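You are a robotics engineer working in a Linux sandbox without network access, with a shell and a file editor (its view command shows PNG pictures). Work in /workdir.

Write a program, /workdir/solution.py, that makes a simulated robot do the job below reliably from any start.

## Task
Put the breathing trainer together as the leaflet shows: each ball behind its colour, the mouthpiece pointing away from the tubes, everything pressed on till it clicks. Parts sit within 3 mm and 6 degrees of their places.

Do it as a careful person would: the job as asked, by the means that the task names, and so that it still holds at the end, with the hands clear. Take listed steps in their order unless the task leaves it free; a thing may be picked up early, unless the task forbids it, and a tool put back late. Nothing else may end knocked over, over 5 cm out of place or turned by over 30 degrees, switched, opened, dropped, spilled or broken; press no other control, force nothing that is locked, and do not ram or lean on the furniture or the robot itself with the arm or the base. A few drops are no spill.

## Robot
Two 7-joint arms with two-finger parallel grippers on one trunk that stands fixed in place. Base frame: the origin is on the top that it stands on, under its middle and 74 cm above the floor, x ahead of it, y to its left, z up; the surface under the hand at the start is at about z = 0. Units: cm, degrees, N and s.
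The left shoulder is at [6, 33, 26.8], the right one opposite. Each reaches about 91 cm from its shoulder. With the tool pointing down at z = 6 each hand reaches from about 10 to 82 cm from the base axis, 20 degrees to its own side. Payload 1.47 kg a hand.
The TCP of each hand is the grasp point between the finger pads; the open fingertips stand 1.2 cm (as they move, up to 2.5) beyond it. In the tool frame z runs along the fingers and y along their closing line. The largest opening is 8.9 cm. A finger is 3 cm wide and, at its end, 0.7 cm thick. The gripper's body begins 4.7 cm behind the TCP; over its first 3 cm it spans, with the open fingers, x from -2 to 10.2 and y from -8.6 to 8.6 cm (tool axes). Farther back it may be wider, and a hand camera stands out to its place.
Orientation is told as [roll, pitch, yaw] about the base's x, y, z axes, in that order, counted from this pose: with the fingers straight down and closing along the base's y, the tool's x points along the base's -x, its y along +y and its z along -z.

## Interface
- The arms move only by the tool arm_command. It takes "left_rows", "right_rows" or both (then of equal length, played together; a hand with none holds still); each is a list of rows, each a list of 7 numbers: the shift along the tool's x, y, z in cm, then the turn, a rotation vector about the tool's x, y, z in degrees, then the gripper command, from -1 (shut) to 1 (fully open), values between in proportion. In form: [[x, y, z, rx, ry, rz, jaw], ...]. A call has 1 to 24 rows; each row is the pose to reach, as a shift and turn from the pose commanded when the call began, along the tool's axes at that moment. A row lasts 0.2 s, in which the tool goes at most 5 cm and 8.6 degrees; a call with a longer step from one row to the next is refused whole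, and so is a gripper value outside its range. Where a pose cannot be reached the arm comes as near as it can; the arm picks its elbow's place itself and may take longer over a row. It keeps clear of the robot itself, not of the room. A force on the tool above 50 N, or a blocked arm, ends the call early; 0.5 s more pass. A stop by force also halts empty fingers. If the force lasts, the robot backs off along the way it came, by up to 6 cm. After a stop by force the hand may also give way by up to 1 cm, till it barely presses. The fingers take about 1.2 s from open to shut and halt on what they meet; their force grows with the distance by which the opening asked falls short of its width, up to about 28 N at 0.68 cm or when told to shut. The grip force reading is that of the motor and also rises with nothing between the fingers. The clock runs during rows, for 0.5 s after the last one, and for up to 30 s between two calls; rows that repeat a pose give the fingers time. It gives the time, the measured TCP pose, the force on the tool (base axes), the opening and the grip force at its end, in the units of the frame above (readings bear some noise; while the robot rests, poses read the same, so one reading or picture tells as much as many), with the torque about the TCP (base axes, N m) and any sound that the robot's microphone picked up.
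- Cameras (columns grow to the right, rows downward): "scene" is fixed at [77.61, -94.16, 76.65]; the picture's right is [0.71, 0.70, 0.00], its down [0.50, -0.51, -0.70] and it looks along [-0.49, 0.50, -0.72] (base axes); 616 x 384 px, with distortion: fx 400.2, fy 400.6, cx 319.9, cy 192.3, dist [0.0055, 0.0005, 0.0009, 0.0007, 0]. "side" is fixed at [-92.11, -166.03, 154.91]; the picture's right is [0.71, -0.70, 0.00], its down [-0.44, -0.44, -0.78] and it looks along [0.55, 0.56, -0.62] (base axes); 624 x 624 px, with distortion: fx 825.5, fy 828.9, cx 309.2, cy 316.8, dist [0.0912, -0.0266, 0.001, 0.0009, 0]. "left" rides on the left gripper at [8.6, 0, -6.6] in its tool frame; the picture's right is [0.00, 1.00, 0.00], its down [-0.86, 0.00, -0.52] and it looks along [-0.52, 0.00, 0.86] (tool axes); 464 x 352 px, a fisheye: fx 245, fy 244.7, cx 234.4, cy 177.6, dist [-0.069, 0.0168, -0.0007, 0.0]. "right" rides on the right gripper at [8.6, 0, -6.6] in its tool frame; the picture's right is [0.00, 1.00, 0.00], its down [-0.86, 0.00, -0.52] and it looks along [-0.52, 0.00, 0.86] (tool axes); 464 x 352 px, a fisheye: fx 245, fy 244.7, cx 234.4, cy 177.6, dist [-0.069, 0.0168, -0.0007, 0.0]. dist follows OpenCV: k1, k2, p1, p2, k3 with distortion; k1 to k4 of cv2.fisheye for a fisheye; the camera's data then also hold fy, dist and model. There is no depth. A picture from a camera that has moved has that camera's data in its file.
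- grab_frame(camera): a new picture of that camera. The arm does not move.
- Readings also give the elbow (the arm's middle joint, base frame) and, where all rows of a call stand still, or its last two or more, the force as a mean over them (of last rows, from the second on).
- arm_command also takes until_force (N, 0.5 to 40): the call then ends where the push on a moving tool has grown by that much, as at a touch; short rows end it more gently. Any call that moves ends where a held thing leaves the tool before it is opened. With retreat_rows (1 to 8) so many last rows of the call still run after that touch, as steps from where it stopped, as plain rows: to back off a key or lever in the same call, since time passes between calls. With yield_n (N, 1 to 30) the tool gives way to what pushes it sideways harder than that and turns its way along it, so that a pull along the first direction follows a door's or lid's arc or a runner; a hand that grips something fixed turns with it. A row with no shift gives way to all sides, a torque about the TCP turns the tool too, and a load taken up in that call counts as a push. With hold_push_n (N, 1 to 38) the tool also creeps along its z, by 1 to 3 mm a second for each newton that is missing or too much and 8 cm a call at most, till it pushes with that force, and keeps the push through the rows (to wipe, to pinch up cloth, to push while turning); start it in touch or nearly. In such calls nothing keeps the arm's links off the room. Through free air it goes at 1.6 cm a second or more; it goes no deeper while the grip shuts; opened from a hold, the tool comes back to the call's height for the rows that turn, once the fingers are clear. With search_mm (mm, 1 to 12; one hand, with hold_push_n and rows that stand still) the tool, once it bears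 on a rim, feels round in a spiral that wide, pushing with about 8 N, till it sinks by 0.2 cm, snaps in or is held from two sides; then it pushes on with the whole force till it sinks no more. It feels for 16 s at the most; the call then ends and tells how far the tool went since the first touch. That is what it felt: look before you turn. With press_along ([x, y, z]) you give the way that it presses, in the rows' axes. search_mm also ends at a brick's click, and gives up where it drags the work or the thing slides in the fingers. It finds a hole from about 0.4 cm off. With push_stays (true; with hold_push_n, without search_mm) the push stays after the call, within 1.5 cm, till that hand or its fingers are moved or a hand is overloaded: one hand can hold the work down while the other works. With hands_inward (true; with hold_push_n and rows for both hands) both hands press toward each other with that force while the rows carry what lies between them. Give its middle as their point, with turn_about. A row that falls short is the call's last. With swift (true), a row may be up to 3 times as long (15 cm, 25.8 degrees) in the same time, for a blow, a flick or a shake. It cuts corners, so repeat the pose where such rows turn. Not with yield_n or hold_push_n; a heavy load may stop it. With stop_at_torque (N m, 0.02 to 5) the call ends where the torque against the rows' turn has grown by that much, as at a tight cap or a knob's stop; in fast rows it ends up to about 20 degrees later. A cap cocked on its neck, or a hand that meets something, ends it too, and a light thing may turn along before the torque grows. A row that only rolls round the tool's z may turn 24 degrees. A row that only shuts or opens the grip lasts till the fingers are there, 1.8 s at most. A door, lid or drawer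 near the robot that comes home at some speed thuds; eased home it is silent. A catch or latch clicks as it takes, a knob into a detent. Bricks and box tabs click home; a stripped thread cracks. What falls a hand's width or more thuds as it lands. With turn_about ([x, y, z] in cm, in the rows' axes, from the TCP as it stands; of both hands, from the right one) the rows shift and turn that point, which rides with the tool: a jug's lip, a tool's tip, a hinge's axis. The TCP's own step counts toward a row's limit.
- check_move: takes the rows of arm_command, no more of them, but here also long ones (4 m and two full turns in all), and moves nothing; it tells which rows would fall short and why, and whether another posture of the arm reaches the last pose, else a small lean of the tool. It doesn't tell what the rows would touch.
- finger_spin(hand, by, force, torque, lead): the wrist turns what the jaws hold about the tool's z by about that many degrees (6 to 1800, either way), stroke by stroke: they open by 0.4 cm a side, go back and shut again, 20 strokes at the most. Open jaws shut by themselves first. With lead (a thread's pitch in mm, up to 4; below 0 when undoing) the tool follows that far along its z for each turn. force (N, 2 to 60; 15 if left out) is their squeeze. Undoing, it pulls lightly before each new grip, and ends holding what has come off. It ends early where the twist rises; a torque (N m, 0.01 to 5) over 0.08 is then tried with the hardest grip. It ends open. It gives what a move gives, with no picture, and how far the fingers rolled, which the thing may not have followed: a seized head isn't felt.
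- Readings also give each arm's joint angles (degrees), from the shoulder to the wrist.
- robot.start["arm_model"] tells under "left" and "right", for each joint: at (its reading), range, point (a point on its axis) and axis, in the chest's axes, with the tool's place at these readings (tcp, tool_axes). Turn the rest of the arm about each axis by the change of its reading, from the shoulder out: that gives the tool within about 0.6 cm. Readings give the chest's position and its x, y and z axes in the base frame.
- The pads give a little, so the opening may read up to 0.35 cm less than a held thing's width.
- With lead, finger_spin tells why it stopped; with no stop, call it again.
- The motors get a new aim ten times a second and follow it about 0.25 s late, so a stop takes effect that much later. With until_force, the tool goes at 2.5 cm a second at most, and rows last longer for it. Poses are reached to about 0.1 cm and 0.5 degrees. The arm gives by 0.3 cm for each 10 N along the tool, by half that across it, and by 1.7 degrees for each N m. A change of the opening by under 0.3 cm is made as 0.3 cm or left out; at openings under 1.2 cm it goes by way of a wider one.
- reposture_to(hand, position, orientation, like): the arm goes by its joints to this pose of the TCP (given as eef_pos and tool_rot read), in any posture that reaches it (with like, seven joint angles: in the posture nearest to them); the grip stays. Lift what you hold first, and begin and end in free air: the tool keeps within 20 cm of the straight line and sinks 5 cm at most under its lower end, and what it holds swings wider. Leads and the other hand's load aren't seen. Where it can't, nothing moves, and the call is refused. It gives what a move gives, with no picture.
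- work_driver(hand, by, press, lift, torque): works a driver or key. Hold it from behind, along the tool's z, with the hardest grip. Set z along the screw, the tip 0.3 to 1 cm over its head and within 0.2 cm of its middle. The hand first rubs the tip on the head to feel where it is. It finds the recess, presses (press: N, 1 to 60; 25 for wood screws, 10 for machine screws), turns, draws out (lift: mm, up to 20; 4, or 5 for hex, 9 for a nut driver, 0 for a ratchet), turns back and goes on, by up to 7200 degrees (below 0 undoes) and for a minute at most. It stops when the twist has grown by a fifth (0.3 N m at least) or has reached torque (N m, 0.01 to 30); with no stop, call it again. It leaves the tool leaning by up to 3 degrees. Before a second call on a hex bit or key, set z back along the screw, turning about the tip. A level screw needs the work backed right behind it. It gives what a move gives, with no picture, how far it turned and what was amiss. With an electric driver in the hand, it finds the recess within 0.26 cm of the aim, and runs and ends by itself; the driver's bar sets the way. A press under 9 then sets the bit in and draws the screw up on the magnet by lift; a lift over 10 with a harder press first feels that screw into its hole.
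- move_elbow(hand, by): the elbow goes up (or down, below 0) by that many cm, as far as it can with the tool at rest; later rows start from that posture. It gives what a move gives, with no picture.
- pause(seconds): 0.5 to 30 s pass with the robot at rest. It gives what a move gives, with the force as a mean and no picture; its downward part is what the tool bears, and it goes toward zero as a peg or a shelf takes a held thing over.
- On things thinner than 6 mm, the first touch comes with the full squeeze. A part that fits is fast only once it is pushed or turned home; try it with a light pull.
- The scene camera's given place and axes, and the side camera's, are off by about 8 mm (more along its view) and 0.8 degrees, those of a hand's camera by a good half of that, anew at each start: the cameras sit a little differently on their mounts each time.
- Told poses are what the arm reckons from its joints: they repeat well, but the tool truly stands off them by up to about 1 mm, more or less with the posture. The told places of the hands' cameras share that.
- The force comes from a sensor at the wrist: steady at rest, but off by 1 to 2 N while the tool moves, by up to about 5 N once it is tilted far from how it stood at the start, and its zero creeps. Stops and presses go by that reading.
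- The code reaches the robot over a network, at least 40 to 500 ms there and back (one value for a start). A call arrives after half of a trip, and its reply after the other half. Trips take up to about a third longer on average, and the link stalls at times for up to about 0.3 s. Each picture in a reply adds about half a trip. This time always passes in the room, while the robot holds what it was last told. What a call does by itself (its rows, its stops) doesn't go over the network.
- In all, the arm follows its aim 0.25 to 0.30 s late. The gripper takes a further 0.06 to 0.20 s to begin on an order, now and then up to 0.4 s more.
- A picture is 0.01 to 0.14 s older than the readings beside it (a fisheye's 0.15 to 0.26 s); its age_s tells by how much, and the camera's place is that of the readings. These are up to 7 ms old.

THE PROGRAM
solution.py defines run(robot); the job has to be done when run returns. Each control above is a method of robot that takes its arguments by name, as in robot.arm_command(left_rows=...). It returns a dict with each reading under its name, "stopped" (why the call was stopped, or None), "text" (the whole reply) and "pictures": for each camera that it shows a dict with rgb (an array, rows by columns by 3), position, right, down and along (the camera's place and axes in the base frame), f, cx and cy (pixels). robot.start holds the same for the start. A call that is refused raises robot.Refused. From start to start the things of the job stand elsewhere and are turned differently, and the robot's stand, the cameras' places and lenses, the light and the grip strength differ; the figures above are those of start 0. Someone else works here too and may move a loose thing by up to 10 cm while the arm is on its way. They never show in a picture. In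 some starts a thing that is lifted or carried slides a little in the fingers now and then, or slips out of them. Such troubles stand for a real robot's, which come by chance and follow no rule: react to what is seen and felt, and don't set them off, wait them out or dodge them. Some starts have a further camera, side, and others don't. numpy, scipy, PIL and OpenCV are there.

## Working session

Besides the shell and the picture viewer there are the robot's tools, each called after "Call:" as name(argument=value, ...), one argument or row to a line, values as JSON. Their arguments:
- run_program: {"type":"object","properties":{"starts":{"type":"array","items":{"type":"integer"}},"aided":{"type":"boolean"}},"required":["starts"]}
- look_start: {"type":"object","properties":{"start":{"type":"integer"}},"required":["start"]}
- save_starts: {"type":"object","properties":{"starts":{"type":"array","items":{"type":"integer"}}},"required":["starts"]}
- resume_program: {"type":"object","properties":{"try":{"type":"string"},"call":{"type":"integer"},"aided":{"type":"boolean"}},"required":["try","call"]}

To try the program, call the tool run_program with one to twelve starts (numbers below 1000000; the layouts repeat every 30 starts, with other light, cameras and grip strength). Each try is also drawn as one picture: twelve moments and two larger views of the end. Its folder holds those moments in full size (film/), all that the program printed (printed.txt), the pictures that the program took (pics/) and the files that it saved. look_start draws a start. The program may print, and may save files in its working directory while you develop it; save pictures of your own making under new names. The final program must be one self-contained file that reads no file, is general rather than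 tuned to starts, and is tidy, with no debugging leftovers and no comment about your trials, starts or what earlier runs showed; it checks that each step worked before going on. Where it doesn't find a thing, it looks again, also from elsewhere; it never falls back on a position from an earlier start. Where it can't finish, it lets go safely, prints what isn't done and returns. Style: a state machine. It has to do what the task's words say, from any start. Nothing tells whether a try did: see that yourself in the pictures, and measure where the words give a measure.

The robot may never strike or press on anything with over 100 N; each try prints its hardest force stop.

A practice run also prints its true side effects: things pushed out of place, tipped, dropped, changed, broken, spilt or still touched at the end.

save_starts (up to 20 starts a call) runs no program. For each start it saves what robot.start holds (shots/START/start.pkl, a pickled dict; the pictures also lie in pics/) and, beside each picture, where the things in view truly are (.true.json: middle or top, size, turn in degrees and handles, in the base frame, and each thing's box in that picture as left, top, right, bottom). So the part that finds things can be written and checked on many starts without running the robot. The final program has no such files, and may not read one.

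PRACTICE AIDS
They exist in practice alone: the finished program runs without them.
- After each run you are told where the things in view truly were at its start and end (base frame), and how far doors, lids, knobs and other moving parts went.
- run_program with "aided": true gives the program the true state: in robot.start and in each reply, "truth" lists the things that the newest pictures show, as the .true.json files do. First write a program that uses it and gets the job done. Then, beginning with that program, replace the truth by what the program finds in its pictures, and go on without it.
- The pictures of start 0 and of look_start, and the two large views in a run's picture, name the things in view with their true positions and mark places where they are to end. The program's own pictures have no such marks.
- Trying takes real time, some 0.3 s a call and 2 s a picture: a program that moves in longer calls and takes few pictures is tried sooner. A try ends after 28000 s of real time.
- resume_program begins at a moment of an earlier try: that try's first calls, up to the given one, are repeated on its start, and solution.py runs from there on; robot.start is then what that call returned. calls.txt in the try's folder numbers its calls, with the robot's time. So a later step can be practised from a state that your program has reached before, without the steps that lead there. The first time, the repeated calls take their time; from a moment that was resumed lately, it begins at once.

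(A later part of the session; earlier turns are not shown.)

```bash
cd /workdir && cat src/d_vision.py src/e_parts.py
```

```text
# ---------------------------------------------------------------- pictures and fitting shapes to them

# How to get a channel from a white-balanced picture, the least step at an edge, and the least value inside it.
Channel = namedtuple("Channel", "formula step inside", defaults=(-np.inf,))
CHANNELS = {
    "blue": Channel(lambda r, g, b: b - r, 0.10, 0.15),
    "tint": Channel(lambda r, g, b: (b - r).clip(-0.02, 0.16), 0.025),
    "ink": Channel(lambda r, g, b: 0.85 * b - 1.15 * r, 0.035),
    "shade": Channel(lambda r, g, b: -(r + g) / 2, 0.06),
    "red": Channel(lambda r, g, b: r - g - 1.5 * (g - b).clip(0), 0.10, 0.15),
    "orange": Channel(lambda r, g, b: np.minimum(2 * (r - g) - (g - b).clip(0), 2.5 * (g - b)), 0.10, 0.12),
    "yellow": Channel(lambda r, g, b: np.minimum(g - b - 0.6 * (r - g).clip(0), r - b), 0.07, 0.10),
    "green": Channel(lambda r, g, b: g - np.maximum(r, b), 0.06, 0.08),
    "paint": Channel(lambda r, g, b: np.maximum(r, g) - b, 0.12),
    "band": Channel(lambda r, g, b: g - r, 0.04),
    "white": Channel(lambda r, g, b: np.minimum(np.minimum(r, g), b), 0.10),
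    "dark": Channel(lambda r, g, b: -b, 0.12),
}
SEEN_THROUGH_TUBES = ("ink", "shade", "red", "yellow", "green")
LOST_AGAINST_BLUE = ("tint", "ink")


class Lens:
    """What is learnt about the hand camera: its true seat on the mount, and its colour cast."""

    def __init__(self, start):
        self.mount = inv(tool_pose(start, "right")) @ told_camera(start["pictures"]["right"])
        self.offset = np.eye(4)
        self.cast = np.ones(3)


def told_camera(picture):
    axes = np.c_[picture["right"], picture["down"], picture["along"]]
    return pose(picture["position"], Rotation.from_matrix(axes).as_matrix())


class View:
    """A picture of the hand camera. Its blockers are the (pose, body) pairs of the hand."""

    def __init__(self, picture, lens, gap):
        self.picture, self.lens = picture, lens
        self.told = told_camera(picture)
        self.tool = self.told @ inv(lens.mount)
        self.blockers = [(self.tool, body) for body in hand_bodies(round(gap, 1))]
        lit = ndimage.binary_opening(picture["rgb"].max(axis=2) < 22, iterations=3, border_value=1) == 0
        self.usable = ndimage.binary_erosion(lit, iterations=5).astype(np.float32)
        self.channels = {}

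    @property
    def camera(self):
        return self.told @ self.lens.offset

    def channel(self, name):
        key = name, *self.lens.cast
        if key not in self.channels:
            rgb = (self.picture["rgb"] / self.lens.cast).astype(np.float32)
            rgb /= np.median(rgb[self.usable > 0].mean(axis=1))
            self.channels[key] = CHANNELS[name].formula(*rgb.transpose(2, 0, 1))
        return self.channels[key]

    def pixels(self, points, camera=None):
        x, y, z = np.moveaxis(apply(inv(self.camera if camera is None else camera), points), -1, 0)
        aside = np.hypot(x, y) + 1e-9
        angle = np.minimum(np.arctan2(aside, z), 1.6)
        scale = angle * np.polyval([*self.picture["dist"][::-1], 1], angle ** 2) / aside
        return np.stack([self.picture["f"] * x * scale + self.picture["cx"],
                         self.picture["fy"] * y * scale + self.picture["cy"]], axis=-1)

    def shows(self, pixels):
        return read(self.usable, pixels) > 0.99


def read(image, pixels):
    """An image's values at some places between its pixels; 0 outside."""
    places = np.moveaxis(pixels, -1, 0)[::-1]
    return ndimage.map_coordinates(image, places, order=1, prefilter=False)


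class Body:
    """A convex piece of a thing. With a channel, its outline is an edge to look for."""

    ridge = False

    def __init__(self, cloud, channel=None, clear=False):
        hull = ConvexHull(np.vstack(cloud))
        self.channel, self.clear = channel, clear
        self.planes = np.unique(hull.equations.round(5), axis=0)
        self.centre = hull.points[hull.vertices].mean(axis=0)
        self.size = norm(hull.points - self.centre, axis=1).max()
        face, corner = np.nonzero(hull.neighbors > np.arange(len(hull.neighbors))[:, None])
        self.faces = hull.equations[face], hull.equations[hull.neighbors[face, corner]]
        self.ends = [hull.points[hull.simplices[face, (corner + k) % 3]] for k in (1, 2)]

    def edges(self, eye):
        """The two ends and the outward direction of each piece of the outline."""
        on_outline = (self.faces[0] @ np.r_[eye, 1] > 0) != (self.faces[1] @ np.r_[eye, 1] > 0)
        first, second = (ends[on_outline] for ends in self.ends)
        outward = unit(np.cross(second - first, first - eye))
        return first, second, outward * np.sign(((first - self.centre) * outward).sum(axis=1))[:, None]

    def met_at(self, eye, points, grown):
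        """Where the rays from the eye to some points enter the body: 1 at the point, infinite if never."""
        rays = points - eye
        result = np.full(len(points), np.inf)
        near = norm(np.cross(unit(rays), self.centre - eye), axis=1) < self.size + 2 * abs(grown)
        if near.any():
            slope = rays[near] @ self.planes[:, :3].T + 1e-12
            crossing = (grown - self.planes @ np.r_[eye, 1]) / slope
            enter = np.where(slope < 0, crossing, -np.inf).max(axis=1)
            leave = np.where(slope > 0, crossing, np.inf).min(axis=1)
            result[near] = np.where((enter < leave) & (leave > 0), enter, np.inf)
        return result


class Ring:
    """A circle on a thing: the rim of a flat "spot", a band's "top" or "bottom", a thin "line" or its near "arc"."""

    def __init__(self, style, channel, radius, z, x=0.0, y=0.0):
        self.channel, self.ridge = channel, style in ("line", "arc")
        self.centre, self.points = (x, y, z), circle(radius, z, x, y)
        radial, axial = circle(1.0), np.tile(UP, (len(self.points), 1))
        self.outward = {"top": axial, "bottom": -axial}.get(style, radial)
        self.facing = {"spot": axial, "line": None}.get(style, radial)

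    def edges(self, eye):
        seen = slice(None) if self.facing is None else (unit(eye - self.points) * self.facing).sum(axis=1) > 0.2
        return self.points[seen], np.roll(self.points, 1, axis=0)[seen], self.outward[seen]


def corners(xs, ys, zs):
    return np.array([(x, y, z) for x in xs for y in ys for z in zs], float)


@lru_cache(maxsize=None)
def hand_bodies(gap):
    half, tip = gap / 2, tip_reach(gap)
    width = (-PAD_HALF_WIDTH, PAD_HALF_WIDTH)
    bodies = [Body([corners((-2.2, 2.2), (-5, 5), (-4.7, -9))])]
    for side in (1, -1):
        root = corners(width, (side * half, side * (half + 1.8)), (tip - 3.8,))
        bodies.append(Body([root, corners(width, (side * half, side * (half + 0.8)), (tip,))]))
        bodies.append(Body([root, corners(width, (side * 0.8, side * (4.9 + 0.81 * half)), (-3.2 - 0.67 * half, -8))]))
    return bodies


def unblocked(eye, points, blockers, channel=None, grown=0.15):
    """Which points are neither hidden by a blocker nor seen against one that looks alike."""
    free = np.ones(len(points), bool)
    for frame, body in blockers:
        blends = channel and (body.channel == channel or body.channel == "blue" and channel in LOST_AGAINST_BLUE)
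        if blends or not (body.clear and channel in SEEN_THROUGH_TUBES):
            to_body = inv(frame)
            met = body.met_at(apply(to_body, eye), apply(to_body, points), grown)
            free &= met > (1e9 if blends else 1 - 2 * abs(grown) / norm(points - eye, axis=1))
    return free


def bodies_at(frame, shape):
    return [(frame, piece) for piece in shape if isinstance(piece, Body)]


def edge_points(piece, shape, eye, spacing):
    """Points on a piece's edge as seen from the eye, a given angle apart, with the ways along and out."""
    first, second, outward = piece.edges(eye)
    if not len(first):
        return first, second, outward
    lengths = np.r_[0, norm(unit(first - eye) - unit(second - eye), axis=1).cumsum()]
    count = int(np.clip(lengths[-1] / spacing, 10, 120))
    along = np.interp((np.arange(count) + 0.5) / count * lengths[-1], lengths, np.arange(len(lengths)))
    index = along.astype(int)
    direction = second[index] - first[index]
    points = first[index] + direction * (along - index)[:, None]
    own = [pair for pair in bodies_at(np.eye(4), shape) if pair[1] is not piece]
    keep = unblocked(eye, points, own, piece.channel, -0.04 if isinstance(piece, Ring) else 0.03)
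    return points[keep], unit(direction)[keep], outward[index][keep]


def edge_samples(piece, shape, frame, view, blockers):
    """Points on a piece's edge that the view shows: in the thing's frame, in the picture, and their normals."""
    eye = view.camera[:3, 3]
    points, direction, outward = edge_points(piece, shape, apply(inv(frame), eye), 0.01)
    here, ahead, outside = view.pixels(apply(frame, [points, points + 0.01 * direction, points + 0.01 * outward]))
    normals = unit((ahead - here)[:, ::-1] * (1, -1))
    normals *= np.where(((outside - here) * normals).sum(axis=1) < 0, -1, 1)[:, None]
    keep = view.shows(here) & unblocked(eye, apply(frame, points), view.blockers + blockers, piece.channel)
    return points[keep], here[keep], normals[keep]


def edge_offsets(view, piece, pixels, normals, span):
    """How far along each normal the edge lies in the picture; NaN where there is none."""
    steps = np.arange(-span - 4, span + 4.1, 0.5)
    profiles = read(view.channel(piece.channel), pixels[:, None] + normals[:, None] * steps[:, None])
    if piece.ridge:
        smooth = ndimage.gaussian_filter1d(profiles, 1.8, axis=1, mode="nearest")
        flanks = np.roll(smooth, 7, axis=1), np.roll(smooth, -7, axis=1)
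        is_line = smooth - np.maximum(*flanks) > 0.3 * (smooth - np.minimum(*flanks))
        response = (smooth - sum(flanks) / 2) * np.where(ndimage.maximum_filter1d(is_line, 3, axis=1), 1.5, 0)
    else:
        response = -ndimage.gaussian_filter1d(profiles, 1.6, axis=1, order=1, mode="nearest") * 5
    before, middle, after = response[:, 7:-9], response[:, 8:-8], response[:, 9:-7]
    peaks = (middle >= before) & (middle > after) & (middle > CHANNELS[piece.channel].step)
    peaks &= profiles[:, 4:-12] > CHANNELS[piece.channel].inside
    best = np.argmax(peaks * middle * (1 - 0.6 * (steps[8:-8] / span) ** 2), axis=1)
    before, middle, after, found = (a[np.arange(len(best)), best] for a in (before, middle, after, peaks))
    fraction = 0.25 * (before - after) / np.minimum(before - 2 * middle + after, -1e-9)
    return np.where(found, steps[8:-8][best] + fraction, np.nan)


def small_move(values):
    return pose(values[:3], rot_vector(values[3:]))


# score: the share of the expected edges that were found in place; seen: how many points were tried.
Fit = namedtuple("Fit", "pose score seen")


def fit_shape(shape, guess, views, freedom, blockers=(), spans=(8, 4, 2), pivot=None, calibrate=False):
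    """Moves a shape till its edges lie on those in the views.

    freedom tells how far it is expected to shift along and turn about the pivot's axes.
    With calibrate, the camera's seat on its mount is corrected as well.
    """
    if pivot is None:
        pivot = pose(apply(guess, shape[0].centre))
    lens = views[0].lens
    spread = np.r_[freedom, np.array([0.4, 0.4, 0.4, 0.5, 0.5, 0.5]) * calibrate]
    scales = np.diag(spread)[:, spread > 0]
    values, first_offset = np.zeros(scales.shape[1]), lens.offset

    def poses(values):
        change = scales @ values
        return pivot @ small_move(change[:6]) @ inv(pivot) @ guess, first_offset @ small_move(change[6:])

    def misses(values):
        frame, offset = poses(values)
        return np.concatenate([((view.pixels(apply(frame, points), view.told @ offset) - found) * normals).sum(axis=1)
                               for view, points, found, normals in matches])

    for span in spans:
        frame, matches, owners = poses(values)[0], [], []
        for view in views:
            parts = []
            for number, piece in enumerate(shape):
                if piece.channel:
                    points, pixels, normals = edge_samples(piece, shape, frame, view, list(blockers))
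                    if len(points):
                        offsets = edge_offsets(view, piece, pixels, normals, span)
                        parts.append((points, pixels + normals * offsets[:, None], normals))
                        owners += [number] * len(points)
            if parts:
                matches.append((view, *map(np.vstack, zip(*parts))))
        if len(owners) < 8:
            return Fit(guess, 0.0, 0)
        for _ in range(3):
            miss = misses(values)
            slopes = np.nan_to_num([(misses(values + 1e-3 * e) - miss) * 1e3 for e in np.eye(len(values))]).T
            miss = np.nan_to_num(miss)
            weighted = slopes.T / (1 + (4 * miss / span) ** 2)
            values = values - np.linalg.solve(weighted @ slopes + np.eye(len(values)), weighted @ miss + values)
        lens.offset = poses(values)[1]
    ranges = np.concatenate([norm(apply(frame, points) - view.camera[:3, 3], axis=1) for view, points, _, _ in matches])
    hits = np.bincount(owners, np.nan_to_num(abs(misses(values)), nan=9) < np.maximum(1.0, 20 / ranges))
    tried = np.bincount(owners).clip(1e-9)
    score = np.exp(np.average(np.log(0.15 + hits / tried), weights=np.sqrt(tried))) - 0.15
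    return Fit(poses(values)[0], score, len(owners))


class Grid:
    """Square cells over a part of the table."""

    def __init__(self, low, high, cell):
        self.cell = cell
        self.x, self.y = np.meshgrid(np.arange(low[0], high[0], cell), np.arange(low[1], high[1], cell), indexing="ij")

    def points(self, z=0.0):
        return np.dstack([self.x, self.y, np.full(self.x.shape, z)])

    def project(self, view, image, z):
        """An image laid on the level plane at a height, and how well the view shows each cell."""
        points, eye = self.points(z), view.camera[:3, 3]
        pixels = view.pixels(points)
        shown = view.shows(pixels)
        shown[shown] = unblocked(eye, points[shown], view.blockers)
        return read(image, pixels), shown * (30 / norm(points - eye, axis=2)) ** 4

    def contrast(self, image, inner, outers, enough):
        """For a stencil at each cell: the share of its inner points that stand out from their outer ones."""
        steps = np.round(np.array([inner, *outers]) / self.cell).astype(int)
        edge, (rows, columns) = abs(steps).max(), image.shape
        padded = np.pad(image, edge, mode="edge")
        total = np.zeros(image.shape, np.float32)
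        for group in steps.transpose(1, 0, 2) + edge:
            inside, *outside = (padded[i:i + rows, j:j + columns] for i, j in group)
            total += (inside - np.maximum(outside[0], outside[-1])).clip(-enough / 4, enough)
        return total / (enough * len(inner))

    def peaks(self, scores, count, least):
        """The (x, y, layer) of the highest separate peaks in a stack of score maps."""
        best = scores.max(axis=0)
        rows, columns = np.nonzero((best == ndimage.maximum_filter(best, int(3 / self.cell))) & (best > least))
        order = np.argsort(-best[rows, columns])[:count]
        return [(self.x[i, j], self.y[i, j], scores[:, i, j].argmax()) for i, j in zip(rows[order], columns[order])]


def likely_poses(shape, rest, floor, views, low, high):
    """Poses at which the pictures, laid on a level plane, show the outline that the shape has from above."""
    piece = shape[0]
    eye = apply(inv(rest.pose), 100 * UP)
    edges = [edge_points(other, shape, eye, 0.003) for other in shape if other.channel == piece.channel]
    points, _, outward = (np.vstack(arrays) for arrays in zip(*edges))
    chosen = np.linspace(0, len(points) - 1, min(len(points), 24)).astype(int)
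    points, outward = apply(rest.pose, points[chosen]), unit(outward[chosen] @ rest.pose[:2, :3].T)
    depths = (0, -0.3, 0.3) if piece.ridge else (-0.6, 1.2)
    grid = Grid(low, high, 0.12 if piece.ridge else 0.35)
    stencil = np.array([points[:, :2] + depth * outward for depth in depths])
    yaws = np.arange(0, rest.period, 10 if rest.period == 180 else 20) if rest.period else [0]
    scores, weights = np.zeros((len(yaws), *grid.x.shape)), 0.03
    for view in views:
        image, weight = grid.project(view, view.channel(piece.channel), floor + np.median(points[:, 2]))
        if weight.max() > 0.05:
            weights = weights + weight
            for layer, yaw in zip(scores, yaws):
                inner, *outers = stencil @ rot_z(yaw)[:2, :2].T
                layer += weight * grid.contrast(image, inner, outers, 2 * CHANNELS[piece.channel].step)
    turns = (0, 180) if rest.period == 180 else (0,)
    return [level(x, y, floor, yaws[layer] + turn) @ rest.pose
            for x, y, layer in grid.peaks(scores / weights, 6 if piece.ridge else 4, 0.25) for turn in turns]


# ---------------------------------------------------------------- the parts

# A way to lie: the pose on the table, the turn after which it looks the same, the heights of the surfaces
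# to look on, and what shows of the part then, if that is not its shape.
Rest = namedtuple("Rest", "pose period floors shape", defaults=((0.0,), None))
# A way to be held. closing is None for any diameter; sink is how far the fingertips pass the point.
Grip = namedtuple("Grip", "point closing width sink")
# least_score: what a fit must reach to be believed; form: "round", "ball" or None;
# entry: how deep the part goes into its seat; force: what it takes to make it click;
# held_shape: what shows of it between the fingers, if that is not its shape.
Kind = namedtuple("Kind", "name shape solids rests least_score grips form entry force held_shape",
                  defaults=((), None, 0.0, 0.0, None))

COLOURS = ("red", "yellow", "green")
SOCKETS = ((-4.9, 2.4), (-1.1, 2.4), (2.7, 2.4))
DOTS = ((-4.9, -0.2), (-1.11, -0.2), (2.28, -0.2))
DOT_TOP = 1.67
PORT = (4.8, -3.0)
POST = (5.7, 2.4)
PLATE_TOP = 1.46
TRAY_TOP = 0.65
FLOORS = np.array([0.0, TRAY_TOP, PLATE_TOP])
ALONG_X, ALONG_Y, ALONG_Z = np.eye(3)


def drum(*levels):
    """The rings of a round body, from (radius, height) pairs."""
    return [circle(radius, z) for radius, z in levels]


def dome(radius, z, height, angles):
    return [(radius * np.cos(angle), z + height * np.sin(angle)) for angle in np.radians(angles)]


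def spout(*ovals):
    """The rings of the mouthpiece's spout, from (half width, half height, distance) triples."""
    axis = pose((0, 0, 2.0), rot_vector((82, 0, 0)))
    return [apply(axis, circle(1, z) * (a, b, 1)) for a, b, z in ovals]


def tipped(angle, centre, height):
    """A pose tipped about y, with a point of the part at that height over the origin."""
    return pose((0, 0, height), rot_y(angle)) @ pose(-np.array(centre))


BASE = Kind(
    "base",
    [Body([corners((-7.54, 7.54), (-5.34, 5.34), (0.45, PLATE_TOP))], "blue"),
     Body([corners((-0.75, 0.75), (-1.25, 1.25), (PLATE_TOP, 13.03)) + (*POST, 0)], "blue"),
     Body([circle(0.5, z, *POST) for z in (13.0, 13.7)], "blue"),
     Ring("spot", "dark", 0.91, 2.7, *PORT),
     *(Ring("spot", "paint", 0.42, DOT_TOP, *dot) for dot in DOTS)],
    [box(15.2, 10.8, 0, 1.5), box(11.2, 3.6, 0, 2.1, *SOCKETS[1]), cylinder(1.35, 0, 2.7, *PORT),
     box(1.6, 2.7, 0, 13.7, *POST)],
    [Rest(level(), 180)], 0.55, [Grip((*POST, 10.5), ALONG_Y, 2.6, 1.5)])
TRAY = Kind(
    "tray", [Body([corners((-9, 9), (-7, 7), (0, TRAY_TOP))], "white")], [box(18, 14, 0, 0.6)],
    [Rest(level(), 180)], 0.45)
TUBE = Kind(
    "tube",
    [Body(drum((1.35, 0), (1.35, 11.5)), "tint", clear=True), Ring("line", "ink", 1.42, 10.42),
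     Ring("arc", "ink", 1.42, 1.08)],
    [cylinder(1.4, 0, 11.5)],
    [Rest(level(), 0, (TRAY_TOP, 0.0), [Ring("line", "ink", 1.42, 10.42)]), Rest(tipped(90, (0, 0, 5.75), 1.4), 180)],
    0.42,
    [Grip((0, 0, 10.5), None, 2.8, 2.2), Grip((0, 0, 9.5), None, 2.8, 0.5)], "round", 0.57, 17,
    [Ring("line", "shade", 1.42, 10.42), Ring("arc", "shade", 1.42, 1.08)])
BALLS = {colour: Kind(
    colour + " ball", [Body(drum(*dome(1.02, 0, 1.02, np.arange(-82.5, 90, 15))), colour)],
    [cylinder(1.05, -1.05, 1.05)], [Rest(level(z=1.05), 0, (TRAY_TOP, 0.0))], 0.6,
    [Grip((0, 0, 0), None, 2.1, 0.6)], "ball") for colour in COLOURS}
COVER = Kind(
    "cover", [Body([corners((-7.07, 7.07), (-1.96, 1.96), (0, 1.8))], "blue"), Ring("spot", "white", 0.82, 1.8, POST[0])],
    [box(14.2, 4, 0, 1.8)], [Rest(level(), 180)], 0.6,
    [Grip((0, 0, 0.9), ALONG_Y, 4.0, 0.6)], None, 1.25, 21)
FILTER = Kind(
    "filter",
    [Body(drum((1.86, 1.45), (1.86, 2.72)), "white"), Body(drum((0.87, 0), (0.87, 1.5)), "white"),
     Body(drum((0.74, 2.7), (0.74, 3.85))), Ring("bottom", "band", 1.86, 1.8), Ring("top", "band", 1.86, 2.2),
     Ring("spot", "dark", 0.52, 3.85)],
    [cylinder(1.9, 1.3, 2.6), cylinder(0.86, 0, 3.85)],
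    [Rest(level(), 0), Rest(tipped(52, (0, 0, 1.92), 1.86), 360)], 0.5,
    [Grip((0, 0, 1.92), None, 3.8, 1.0)], "round", 1.15, 17)
MOUTHPIECE = Kind(
    "mouthpiece",
    [Body(drum((1.23, 0), *dome(1.23, 2.35, 0.7, (0, 20, 40, 60, 80))), "orange"),
     Body(spout((1.04, 0.52, 0.3), (1.07, 0.57, 3.33)), "orange")],
    [cylinder(1.25, 0, 3.1), box(2.2, 3.4, 1.5, 3.05, 0, -1.7)],
    [Rest(level(), 360), *(Rest(tipped(angle, (0, -1.05, 1.55), 1.25), 360) for angle in (-94, 94))], 0.5,
    [Grip((0, 0, 1.5), ALONG_X, 2.5, 1.0), Grip((0, -1.05, 2.2), ALONG_Y, 4.6, 0.6),
     Grip((0, 0, 1.5), ALONG_Z, 3.1, 0.6)], None, 0.9, 12)


class Step:
    """A step of the leaflet: a part's seat in the base's frame, and the pose at which it is let go."""

    def __init__(self, name, kind, seat, drop=0.0):
        self.name, self.kind, self.seat, self.release = name, kind, seat, shifted(seat, UP * drop)


def leaflet_steps(colours):
    """The steps in their order, given the colours of the dots in front of the sockets."""
    return [
        *(Step(f"tube behind the {colour} dot", TUBE, level(*socket, 1.65)) for colour, socket in zip(colours, SOCKETS)),
        *(Step(f"{colour} ball", BALLS[colour], level(*socket, 2.7), 11.5) for colour, socket in zip(colours, SOCKETS)),
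        Step("cover", COVER, level(0, POST[1], 12.5)),
        Step("filter", FILTER, level(*PORT, 1.55)),
        Step("mouthpiece", MOUTHPIECE, level(*PORT, 4.4))]
```

```bash
cd /workdir && cat src/f_scene.py
```

```text
# ---------------------------------------------------------------- what is on the table

TABLE_AREA = ((-6.0, -96.0), (72.0, 36.0))
SURE_TABLE = ((12.0, -48.0), (42.0, -2.0))
TALLEST = 14.5
LEAFLET_WIDTH = 42.0
LEAFLET_TILT = 30.3
LEAFLET_LENGTH = 31.0
UNKNOWN_LEAFLET = box(60, 160, 0, 27, 72, -30)
ON_FLOOR = np.array([1.0, 1.0, 0, 0, 0, 10])
NEAR_FLOOR = ON_FLOOR + (0, 0, 0.4, 0, 0, 0)
ACROSS_SIGHT = unit(np.cross(ALONG_Y, -CAMERA[:3, 3]))


def colour_cast(views):
    """The table's colour as the camera renders it; the pictures are divided by it."""
    cells = Grid(*SURE_TABLE, 1.0).points().reshape(-1, 3)
    samples = []
    for view in views:
        pixels = view.pixels(cells)
        pixels = pixels[view.shows(pixels) & unblocked(view.camera[:3, 3], cells, view.blockers)].astype(int)
        samples.append(view.picture["rgb"][pixels[:, 1], pixels[:, 0]] + 1.0)
    colours = np.vstack(samples)
    return np.median(colours / colours.mean(axis=1, keepdims=True), axis=0)


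def bare_table(grid, views):
    """The cells that some view shows as part of the table's wide, even top."""
    (x0, y0), (x1, y1) = SURE_TABLE
    seeds = (grid.x > x0) & (grid.x < x1) & (grid.y > y0) & (grid.y < y1)
    bare, patches = np.zeros(seeds.shape, bool), []
    for view in views:
        shades = np.log(view.picture["rgb"] + 8.0).transpose(2, 0, 1)
        even = np.max([ndimage.gaussian_gradient_magnitude(shade, 1.3) for shade in shades], axis=0) < 0.016
        even &= abs(view.channel("blue")) < 0.12
        labels = ndimage.label(ndimage.binary_opening(even, iterations=2))[0]
        labels, weight = grid.project(view, labels.astype(np.float32), 0.0)
        patches.append(np.where((weight > 0.04) & (labels == labels.round()), labels, 0).astype(int))
    for labels in patches * 2:
        votes = np.bincount(labels[seeds | bare], minlength=labels.max() + 1)
        votes[0] = 0
        bare |= (votes > max(0.25 * votes.max(), 40))[labels]
    return bare


def leaflet_solid(grid, bare):
    """The leaflet, found as a long straight border of the bare table, or None.

    The solid runs on to the left, where other stands may be.
    """
    along = np.linspace(-0.5, 0.5, 21) * (LEAFLET_WIDTH - 2)
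    end = LEAFLET_WIDTH / 2
    inner = [(x, y) for x in (0, 1, 5) for y in along]
    outer = [(x, y) for x in (-1, -2, -2) for y in along]
    for side in (1, -1):
        inner += [(x, side * (end - 1.5)) for x in range(1, 8)]
        outer += [(x, side * (end + 2)) for x in range(1, 8)]
    yaws = np.arange(-24, 25, 2)
    scores = np.array([grid.contrast(1.0 - bare, inner @ turn.T, [outer @ turn.T], 1.0)
                       for turn in rot_z(yaws)[:, :2, :2]])
    for x, y, layer in grid.peaks(scores * (grid.x > 33) * (grid.x < 58), 1, 0.5):
        sheet = level(x, y, 0, yaws[layer]) @ pose(turn=rot_y(LEAFLET_TILT))
        return put(sheet, [box(12, LEAFLET_WIDTH + 42, 0, LEAFLET_LENGTH, 6, 20)])[0]
    return None


def rest_of(kind, frame):
    return min(kind.rests, key=lambda rest: norm(rest.pose[2, :3] - frame[2, :3]))


def settled(kind, frame):
    """A pose, moved up or down to rest on the nearest floor."""
    floors = FLOORS[:1] if kind is BASE or kind is TRAY else FLOORS
    gaps = rest_of(kind, frame).pose[2, 3] + floors - frame[2, 3]
    return shifted(frame, UP * gaps[np.argmin(abs(gaps))])


class Thing:
    def __init__(self, kind, frame):
        self.kind, self.pose = kind, frame

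    @property
    def centre(self):
        return apply(self.pose, self.kind.shape[0].centre)


class Scene:
    """Where things are, as far as that is known. Seated parts ride on the base."""

    def __init__(self):
        self.grid = Grid(*TABLE_AREA, 0.75)
        self.bare = np.zeros(self.grid.x.shape, bool)
        self.leaflet = UNKNOWN_LEAFLET
        self.loose = []
        self.seated = []
        self.last_seen = {}

    def of_kind(self, kind):
        return [thing for thing in self.loose if thing.kind is kind]

    def things(self, *without):
        things = [thing for thing in self.loose if thing not in without]
        return things + [Thing(step.kind, base.pose @ step.seat)
                         for base in things if base.kind is BASE for step in self.seated]

    def solids(self, *without):
        return ROBOT_SOLIDS + [self.leaflet] + [
            solid for thing in self.things(*without) for solid in put(thing.pose, thing.kind.solids)]

    def overhead(self):
        """The obstacles for moves that pass over everything on the table, wherever it may be by now."""
        return Obstacles(ROBOT_SOLIDS + [self.leaflet, box(300, 300, -5, TALLEST)])

    def blockers(self, *without):
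        return [pair for thing in self.things(*without) if thing.kind is not TRAY
                for pair in bodies_at(thing.pose, thing.kind.shape)]

    def add(self, thing):
        """Notes a thing; the table under it counts as bare for when it has gone."""
        self.loose.append(thing)
        self.bare |= Obstacles(put(thing.pose, thing.kind.solids)).distance(self.grid.points(0.5)) < 2.5

    def clearance(self, without):
        """For each cell: how far it is from anything that stands on the table, and from the table's edge."""
        to_unknown = ndimage.distance_transform_edt(np.pad(self.bare, 1))[1:-1, 1:-1] * self.grid.cell
        return np.minimum(to_unknown, Obstacles(self.solids(without)).distance(self.grid.points(0.5)))

    def map_table(self, views):
        self.bare = bare_table(self.grid, views)
        self.leaflet = leaflet_solid(self.grid, self.bare) or UNKNOWN_LEAFLET

    def fit(self, thing, views, spans):
        """Fits a thing to the views nearest to it; it may shift on its floor and turn about the vertical.

        Two or more views also tell which floor that is.
        """
        kind, rest = thing.kind, rest_of(thing.kind, thing.pose)
        shape, spins = rest.shape or kind.shape, (1, 1, 1, 1, 1, rest.period > 0)
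        nearest = sorted(views, key=lambda view: apart(view.camera, thing.pose))[:3]
        blockers = [pair for pair in self.blockers() if pair[0] is not thing.pose]
        if len(views) == 1 and kind is not BASE:
            return fit_shape(shape, thing.pose, nearest, ON_FLOOR * spins, blockers, spans)
        free = fit_shape(shape, thing.pose, nearest, NEAR_FLOOR * spins, blockers, spans)
        if not believable(kind, free, 0.6):
            return free
        resting = fit_shape(shape, settled(kind, free.pose), nearest, ON_FLOOR * spins, blockers, spans[-2:])
        return free._replace(pose=resting.pose)

    def track(self, thing, views):
        """Corrects a thing's pose by the views; False if the last of them does not show it there."""
        fit = self.fit(thing, views[-1:], (10, 5, 2))
        if not believable(thing.kind, fit):
            return False
        if len(views) > 1:
            joint = self.fit(thing, views, (6, 3, 2))
            fit = joint if joint.score > 0.75 * fit.score else fit
        thing.pose = fit.pose
        return True

    def spot(self, kind, views, area):
        """The things of a kind that the views show and that are not noted yet, the likeliest first."""
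        fits = [self.fit(Thing(kind, guess), views, (6, 4, 2)) for rest in kind.rests for floor in rest.floors
                for guess in likely_poses(rest.shape or kind.shape, rest, floor, views, *area)]
        known, found = [thing for thing in self.things() if thing.kind is kind], []
        for fit in sorted(fits, key=lambda fit: -fit.score):
            thing = Thing(kind, fit.pose)
            if all(norm(thing.centre - other.centre) > 2.6 for other in known + found):
                if believable(kind, fit):
                    found.append(thing)
                elif believable(kind, fit, 0.6):
                    self.last_seen.setdefault(kind.name, thing.centre)
        return found

    def update(self, views, area, wanted):
        """Brings an area up to date: forgets what has gone, and looks for what is missing of each kind."""
        for kind, count in wanted if views else ():
            for thing in self.of_kind(kind):
                if (area[0] < thing.centre[:2]).all() and (thing.centre[:2] < area[1]).all():
                    fit = self.fit(thing, views, (6, 4, 2))
                    if fit.seen > 60 and fit.score < kind.least_score / 2:
                        self.loose.remove(thing)
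                        self.last_seen[kind.name] = thing.centre
            missing = count - len(self.of_kind(kind))
            for thing in self.spot(kind, views, area)[:missing] if missing > 0 else ():
                self.add(thing)

    def misfit(self, step, views):
        """How a seated part lies in the views: the fit, and its shift and turn from the seat."""
        seat = self.of_kind(BASE)[0].pose @ step.seat
        blockers = [pair for pair in self.blockers() if not np.allclose(pair[0], seat)]
        turns = np.multiply((2, 2, 0 if step.kind.form else 4), step.kind.form != "ball")
        fit = fit_shape(step.kind.shape, seat, views, (0.2, 0.2, 0.3, *turns), blockers, (5, 3, 2))
        return fit, step_between(seat, fit.pose)


def believable(kind, fit, strictness=1.0):
    return fit.score > kind.least_score * strictness and fit.seen >= 20


class Hold:
    """How a part sits in the fingers: its pose in the tool's frame.

    The camera sees it a little off that pose. This bias is learnt from a first view, before the part is lifted.
    """

    def __init__(self, route, frame, view, blockers):
        self.kind, self.grip, self.pose, self.bias = route.kind, route.grip, frame, np.eye(4)
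        self.shape = self.kind.held_shape or self.kind.shape
        first = self._fit(view, blockers, (0.3, 0.2, 0.3, 1, 1, 0 if self.kind.form else 1))
        self.first_score = first.score
        if believable(self.kind, first):
            self.bias = first.pose @ inv(frame)
        self.first_match = self._match(view, blockers) or 1.0

    def _match(self, view, blockers):
        """The share of the part's main edge that is still in its place in the picture; None if it is hidden."""
        piece, frame = self.shape[0], view.tool @ self.bias @ self.pose
        _, pixels, normals = edge_samples(piece, self.shape, frame, view, blockers)
        return np.mean(abs(edge_offsets(view, piece, pixels, normals, 3)) < 1.2) if len(pixels) > 10 else None

    def _fit(self, view, blockers, freedom, slide=np.eye(4), spans=(6, 3, 2)):
        pivot = view.tool @ pose(apply(self.bias @ self.pose, self.grip.point))
        guess = pivot @ slide @ inv(pivot) @ view.tool @ self.bias @ self.pose
        turns = self.kind.form != "ball"
        fit = fit_shape(self.shape, guess, [view], np.multiply(freedom, (1, 1, 1, turns, turns, turns)),
                        blockers, spans, pivot)
        return fit._replace(pose=inv(view.tool) @ fit.pose)

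    def update(self, view, blockers):
        """Follows a slide between the pads, if the view clearly shows one."""
        match = self._match(view, blockers)
        if match is None or match > self.first_match * (0.55 if self.kind.held_shape else 0.85):
            return
        freedom = (0.15, 0, 0.15, 0, 1.5, 0)
        best = self._fit(view, blockers, freedom, spans=(10, 5, 2))
        if best.seen >= 20 and best.score < 0.7 * self.first_score:
            for far, tip in product((-0.5, 0.5, -1, 1, -1.5, 1.5), (0, -10, 10)):
                fit = self._fit(view, blockers, freedom, pose(far * ACROSS_SIGHT, rot_y(tip)), (10, 5, 2))
                if believable(self.kind, fit) and fit.score > max(best.score + 0.05, 0.8 * self.first_score):
                    best = fit
        frame, marks = inv(self.bias) @ best.pose, [(0, 0, 0), self.grip.point]
        if believable(self.kind, best) and norm(apply(frame, marks) - apply(self.pose, marks), axis=1).max() > 0.15:
            self.pose = frame
```

```bash
cd /workdir && cat src/g_plan.py
```

```text
# ---------------------------------------------------------------- planning

WAY_ROOM = 2.0
LEANS = (0, 11, -11, 22, -22, 31, -31, 40, -40, -52, -58)
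MOST_LEAN = 62
MOST_SLIDE = 0.9
OPENING = 1.6
RELEASE = 1.0


def room_at(joints, balls, obstacles):
    tool = link_poses(joints)[7]
    return min(hand_room([tool], balls, obstacles)[0], arm_room(joints, balls, obstacles))


def swing_is_clear(start, end, balls, obstacles):
    """Whether the straight way in joint space stays near the straight line and clear of everything."""
    postures = np.linspace(start, end, int(abs(end - start).max() / 4) + 4)
    tools = np.array([link_poses(joints)[7] for joints in postures])
    track = tools[:, :3, 3]
    if norm(track - np.linspace(track[0], track[-1], len(track)), axis=1).max() > 17:
        return False
    if track[:, 2].min() < min(track[0, 2], track[-1, 2]) - 3:
        return False
    room = np.minimum(hand_room(tools, balls, obstacles), [arm_room(q, balls, obstacles) for q in postures])
    return room.min() > min(WAY_ROOM, room[0], room[-1]) - 0.2


def way_stations(start, goal):
    """Postures to go by when the direct swing is not clear, in their order."""
    def above(joints):
        return posture(shifted(link_poses(joints)[7], 10 * UP))

    def raised(joints):
        heading = bearing(link_poses(joints)[7][:3, 3] - SHOULDER)
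        return np.r_[heading, RAISED_JOINTS, np.clip(joints[6] + heading - joints[0] - joints[2], -160, 160)]

    first, last = raised(start), raised(goal)
    return [q for q in (above(start), first, (first + last) / 2, last, above(goal), goal) if q is not None]


def travel(arm, goal, balls, obstacles):
    """Swings the arm to a posture, by as few stations as keep it clear."""
    ahead = way_stations(arm.joints, goal)

    def leads_on(index):
        return index == len(ahead) - 1 or any(
            swing_is_clear(ahead[index], ahead[later], balls, obstacles) and leads_on(later)
            for later in range(len(ahead) - 1, index, -1))

    while ahead:
        for index in reversed(range(len(ahead))):
            if swing_is_clear(arm.joints, ahead[index], balls, obstacles) and leads_on(index):
                if arm.swing(ahead[index]):
                    del ahead[:index + 1]
                    break
        else:
            raise Trouble("there is no clear way for the arm")


def view_pose(target, heading, distance, slant):
    """The tool pose from which the camera sees a point, clear above the fingers in its picture."""
    turn = tool_turn(heading, slant - 23)
    eye = target + rot_z(heading) @ rot_y(slant) @ UP * distance
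    return pose(eye - turn @ CAMERA[:3, 3], turn)


def view_posture(target, heading, distance, slant, balls, obstacles):
    """A clear posture for looking at a point from about that heading, or None."""
    options = []
    for farther in (0, 5, 10):
        for aside in range(-180, 180, 15):
            joints = posture(view_pose(target, heading + aside, distance + farther, slant))
            if joints is not None and room_at(joints, balls, obstacles) > 1.5:
                options.append((abs(aside) / 40 + farther / 4 + strain(joints), joints))
    return min(options, key=lambda option: option[0])[1] if options else None


# A visit: the hand swings to the hover posture, goes straight down to the tool pose, and comes back up.
# part is the pose of the part that is taken or left there.
Visit = namedtuple("Visit", "tool part hover cost")
Route = namedtuple("Route", "kind grip pick place cost")
Plan = namedtuple("Plan", "thing route to_seat")


def slides(lean, sink, height):
    """How far off the pads' middle to take a point so that their low corner stays less than a height under it."""
    if not lean:
        return 0.0, 0.6, -0.6
    angle = np.radians(abs(lean))
    least = max(PAD_HALF_WIDTH + (sink * np.cos(angle) - height) / np.sin(angle), 0)
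    return [-np.sign(lean) * slide for slide in (least, least + 0.4) if slide < MOST_SLIDE]


def grasps(kind, frame):
    """(cost, grip, tool pose) for each way to take a part with a level closing line, the plainest first."""
    options, bottom = [], max(skin(put(frame, kind.solids))[:, 2].min(), 0)
    for rank, grip in enumerate(kind.grips):
        closing = np.cross(frame[:3, 2], UP) if grip.closing is None else frame[:3, :3] @ grip.closing
        if abs(closing[2]) > 0.2:
            continue
        headings = np.arange(0, 360, 15) if norm(closing) < 0.2 else bearing(closing) + np.array([90, -90])
        contact = apply(frame, grip.point)
        for lean in LEANS:
            for heading, slide in product(headings, slides(lean, grip.sink, contact[2] - bottom - 0.16)):
                tool = pose(contact, tool_turn(heading, lean)) @ pose((slide, 0, grip.sink - tip_reach(grip.width)))
                options.append((rank + abs(lean) / 25 + 1.5 * abs(slide), grip, tool))
    return sorted(options, key=lambda option: option[0])


def laden(gap, kind, hold):
    """Balls that fill the hand together with what it holds."""
    points = skin(put(hold, kind.solids))
    return np.vstack([hand_balls(gap), np.c_[points, np.zeros(len(points)), np.full(len(points), 0.2)]])


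def rise_for(tool, balls, height):
    """How far a tool must rise for the hand and its load to pass over that height."""
    return height + 1.5 - (apply(tool, balls[:, :3])[:, 2] - balls[:, 3]).min()


def carry_height(kind):
    return 3.5 if kind.name == BASE.name else TALLEST


def plan_visit(tool, kind, frame, grip, opening, obstacles):
    """The visit to a tool pose, or None if the hand or the arm has no room for it."""
    fingers = np.vstack([hand_balls(grip.width), hand_balls(grip.width + opening)])
    if between(tool[:3, 2], -UP) > MOST_LEAN or hand_room([tool], fingers, obstacles)[0] < 0:
        return None
    rise = max(rise_for(tool, laden(grip.width, kind, inv(tool) @ frame), carry_height(kind)),
               rise_for(tool, fingers, TALLEST), 3.5)
    postures = [posture(shifted(tool, UP * z)) for z in (-0.5, rise / 2, rise)]
    if any(joints is None for joints in postures) or abs(np.diff(postures, axis=0)).max() > 45:
        return None
    room = min(hand_room([shifted(tool, UP * z) for z in np.linspace(0, rise, 9)], fingers, obstacles).min(),
               *(arm_room(joints, fingers, obstacles) for joints in postures))
    if room < 0:
        return None
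    return Visit(tool, frame, postures[-1], strain(np.array(postures)).max() + 2 * max(1 - room, 0) ** 2)


def like_poses(kind, goal, hold):
    """The poses in which a held part fills the same place as at the goal."""
    spins = range(0, 360, 15)
    if kind.form == "ball":
        return [pose(goal[:3, 3], tool_turn(spin, lean) @ hold[:3, :3]) for spin in spins for lean in LEANS[:3]]
    return [goal @ level(yaw=spin) for spin in spins] if kind.form == "round" else [goal]


def plan_place(kind, grip, hold, goal, obstacles):
    """The best visit that brings a held part to a goal, or None."""
    visits = (plan_visit(frame @ inv(hold), kind, frame, grip, RELEASE, obstacles)
              for frame in like_poses(kind, goal, hold))
    return cheapest(visit._replace(cost=visit.cost + (between(visit.tool[:3, 2], -UP) / 30) ** 2)
                    for visit in visits if visit)


def plan_picks(kind, frame, obstacles, failed=()):
    """The best pick for each different hold, as routes without a place. Picks like the failed ones are shunned."""
    best = {}
    for cost, grip, tool in grasps(kind, frame):
        first_column = {"ball": 3, "round": 2}.get(kind.form, 0)
        likeness = (grip.width, *(inv(tool) @ frame)[:3, first_column:].round(1).flat)
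        pick = plan_visit(tool, kind, frame, grip, OPENING, obstacles)
        if pick:
            cost += pick.cost + 3 * sum(norm(step_between(tool, other)) < 25 for other in failed)
            if likeness not in best or cost < best[likeness].cost:
                best[likeness] = Route(kind, grip, pick, None, cost)
    return sorted(best.values(), key=lambda route: route.cost)


def plan_route(picks, goal, obstacles):
    """The best way to go on from one of the picks to a goal, or None."""
    best = None
    for route in picks:
        if best and route.cost >= best.cost:
            break
        place = plan_place(route.kind, route.grip, inv(route.pick.tool) @ route.pick.part, goal, obstacles)
        if place and (not best or route.cost + place.cost < best.cost):
            best = route._replace(place=place, cost=route.cost + place.cost)
    return best


def can_grip(kind, frame, opening, obstacles):
    return any(plan_visit(tool, kind, frame, grip, opening, obstacles) for _, grip, tool in grasps(kind, frame))


def free_poses(scene, kind, near, without=None):
    """Upright poses on bare table for a part, the handiest first."""
    grid, clearance = scene.grid, scene.clearance(without)
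    outline = skin(kind.solids)
    upright = level(z=-outline[:, 2].min())
    outline = np.unique(outline[:, :2].round(), axis=0)
    spots = grid.points()[::4, ::4, :2][clearance[::4, ::4] > 3]
    handiness = abs(norm(spots - SHOULDER[:2], axis=1) - 30) / 8 + norm(spots - near[:2], axis=1) / 15
    options = []
    for yaw in (0,) if kind.form else range(0, 360, 30):
        cells = (spots[:, None] + outline @ rot_z(yaw)[:2, :2].T - TABLE_AREA[0]) / grid.cell
        room = read(clearance, cells[..., ::-1]).min(axis=1)
        costs = handiness + (5 - room).clip(0) / 1.5
        options += [(cost, *spot, yaw) for cost, spot in zip(costs[room > 1], spots[room > 1])]
    return [level(x, y, 0, yaw) @ upright for _, x, y, yaw in sorted(options)]


def plan_parking(scene, hold, near):
    """The visit that puts a held part down on some bare table."""
    obstacles = Obstacles(scene.solids())
    for spot in free_poses(scene, hold.kind, near)[:96]:
        visit = plan_place(hold.kind, hold.grip, hold.pose, spot, obstacles)
        if visit:
            return visit
    return None


def plan_push(kind, frame, obstacles):
    """The visit that sets the shut fingertips on the top of a part, or None."""
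    top = apply(frame, UP * skin(kind.solids)[:, 2].max())
    tools = (pose(top + UP * (0.6 + 0.015 * lean), tool_turn(heading, lean)) @ level(z=-tip_reach(0))
             for lean in (0, 11, 22, 31) for heading in range(0, 360, 15))
    visits = (plan_visit(tool, kind, frame, Grip(None, None, 0.0, 0.0), 0.0, obstacles) for tool in tools)
    return cheapest(visit._replace(cost=visit.cost + between(visit.tool[:3, 2], -UP) / 8) for visit in visits if visit)


def plan_regrasp(scene, thing, picks, goal):
    """The route to a spot from which a new hold can bring a part to the goal, or a step nearer to that."""
    kind, obstacles = thing.kind, Obstacles(scene.solids(thing))
    spots = free_poses(scene, kind, thing.centre, thing)[:12 if kind.form else 96]

    def ways_to_stand(picks, spots):
        for spot in spots:
            route = plan_route(picks, spot, obstacles)
            onward = route and plan_route(plan_picks(kind, spot, obstacles), goal, obstacles)
            if onward:
                yield route._replace(cost=route.cost + onward.cost)

    def ways_to_turn():
        for spot, turn in zip(spots, cycle((0, 90, 180, 270) if kind.form else (0,))):
            lying = level(*spot[:2, 3], 0, bearing(spot[:3, 0]) + turn) @ shifted(thing.pose, thing.centre * (-1, -1, 0))
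            route = plan_route(picks, lying, obstacles)
            onward = route and cheapest(ways_to_stand(plan_picks(kind, lying, obstacles), spots[:12]), 2)
            if onward:
                yield route._replace(cost=route.cost + onward.cost)

    return cheapest(ways_to_stand(picks, spots), 6) or cheapest(ways_to_turn(), 5)


def cheapest(options, count=None):
    return min(islice(options, count), key=lambda option: option.cost, default=None)


def assembly(steps):
    """The base and the parts of some steps, as one part."""
    solids = BASE.solids + [solid for step in steps for solid in put(step.seat, step.kind.solids)]
    covered = [step for step in steps if step.kind is COVER]
    grips = [grip._replace(point=apply(step.seat, grip.point)) for step in covered for grip in COVER.grips]
    return BASE._replace(solids=solids, grips=grips or BASE.grips)


def is_roomy(scene, frame, steps, margin):
    """Whether the hand has room for all steps that are left, with the base at this pose."""
    fixed = [solid._replace(radius=solid.radius + margin) for solid in ROBOT_SOLIDS + [scene.leaflet]]
    return all(can_grip(step.kind._replace(grips=step.kind.grips[:1]), frame @ step.release, RELEASE,
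                        Obstacles(fixed + put(frame, assembly(steps[:number]).solids)))
               for number, step in reversed(list(enumerate(steps))) if number >= len(scene.seated))


def plan_base_move(scene, base, thing, steps, failed):
    """The route that brings the base to where the rest of the job, and the next part, can be got at."""
    kind, obstacles, bystanders = assembly(scene.seated), Obstacles(scene.solids(base)), scene.solids(base, thing)
    picks = plan_picks(kind, base.pose, obstacles, failed)
    for spot in free_poses(scene, kind, base.centre, base)[:300]:
        route = plan_route(picks, spot, obstacles)
        if route and is_roomy(scene, spot, steps, 2.5) and can_grip(
                thing.kind, thing.pose, OPENING, Obstacles(bystanders + put(spot, kind.solids))):
            return route
    return None


def plan_next(scene, thing, steps, failed):
    """What to move next, by which route, and whether that ends in the part's seat; None if nothing helps."""
    base = scene.of_kind(BASE)[0]
    goal = base.pose @ steps[len(scene.seated)].release
    obstacles = Obstacles(scene.solids(thing))
    picks = plan_picks(thing.kind, thing.pose, obstacles, failed)
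    if not (picks and is_roomy(scene, base.pose, steps, 1.0)):
        route = plan_base_move(scene, base, thing, steps, failed)
        if route:
            return Plan(base, route, False)
    route = plan_route(picks, goal, obstacles)
    if not route or between(route.place.tool[:3, 2], -UP) > 40:
        detour = plan_regrasp(scene, thing, picks, goal)
        if detour and not (route and thing.pose[2, 2] > 0.95):
            return Plan(thing, detour, False)
    return route and Plan(thing, route, True)
```

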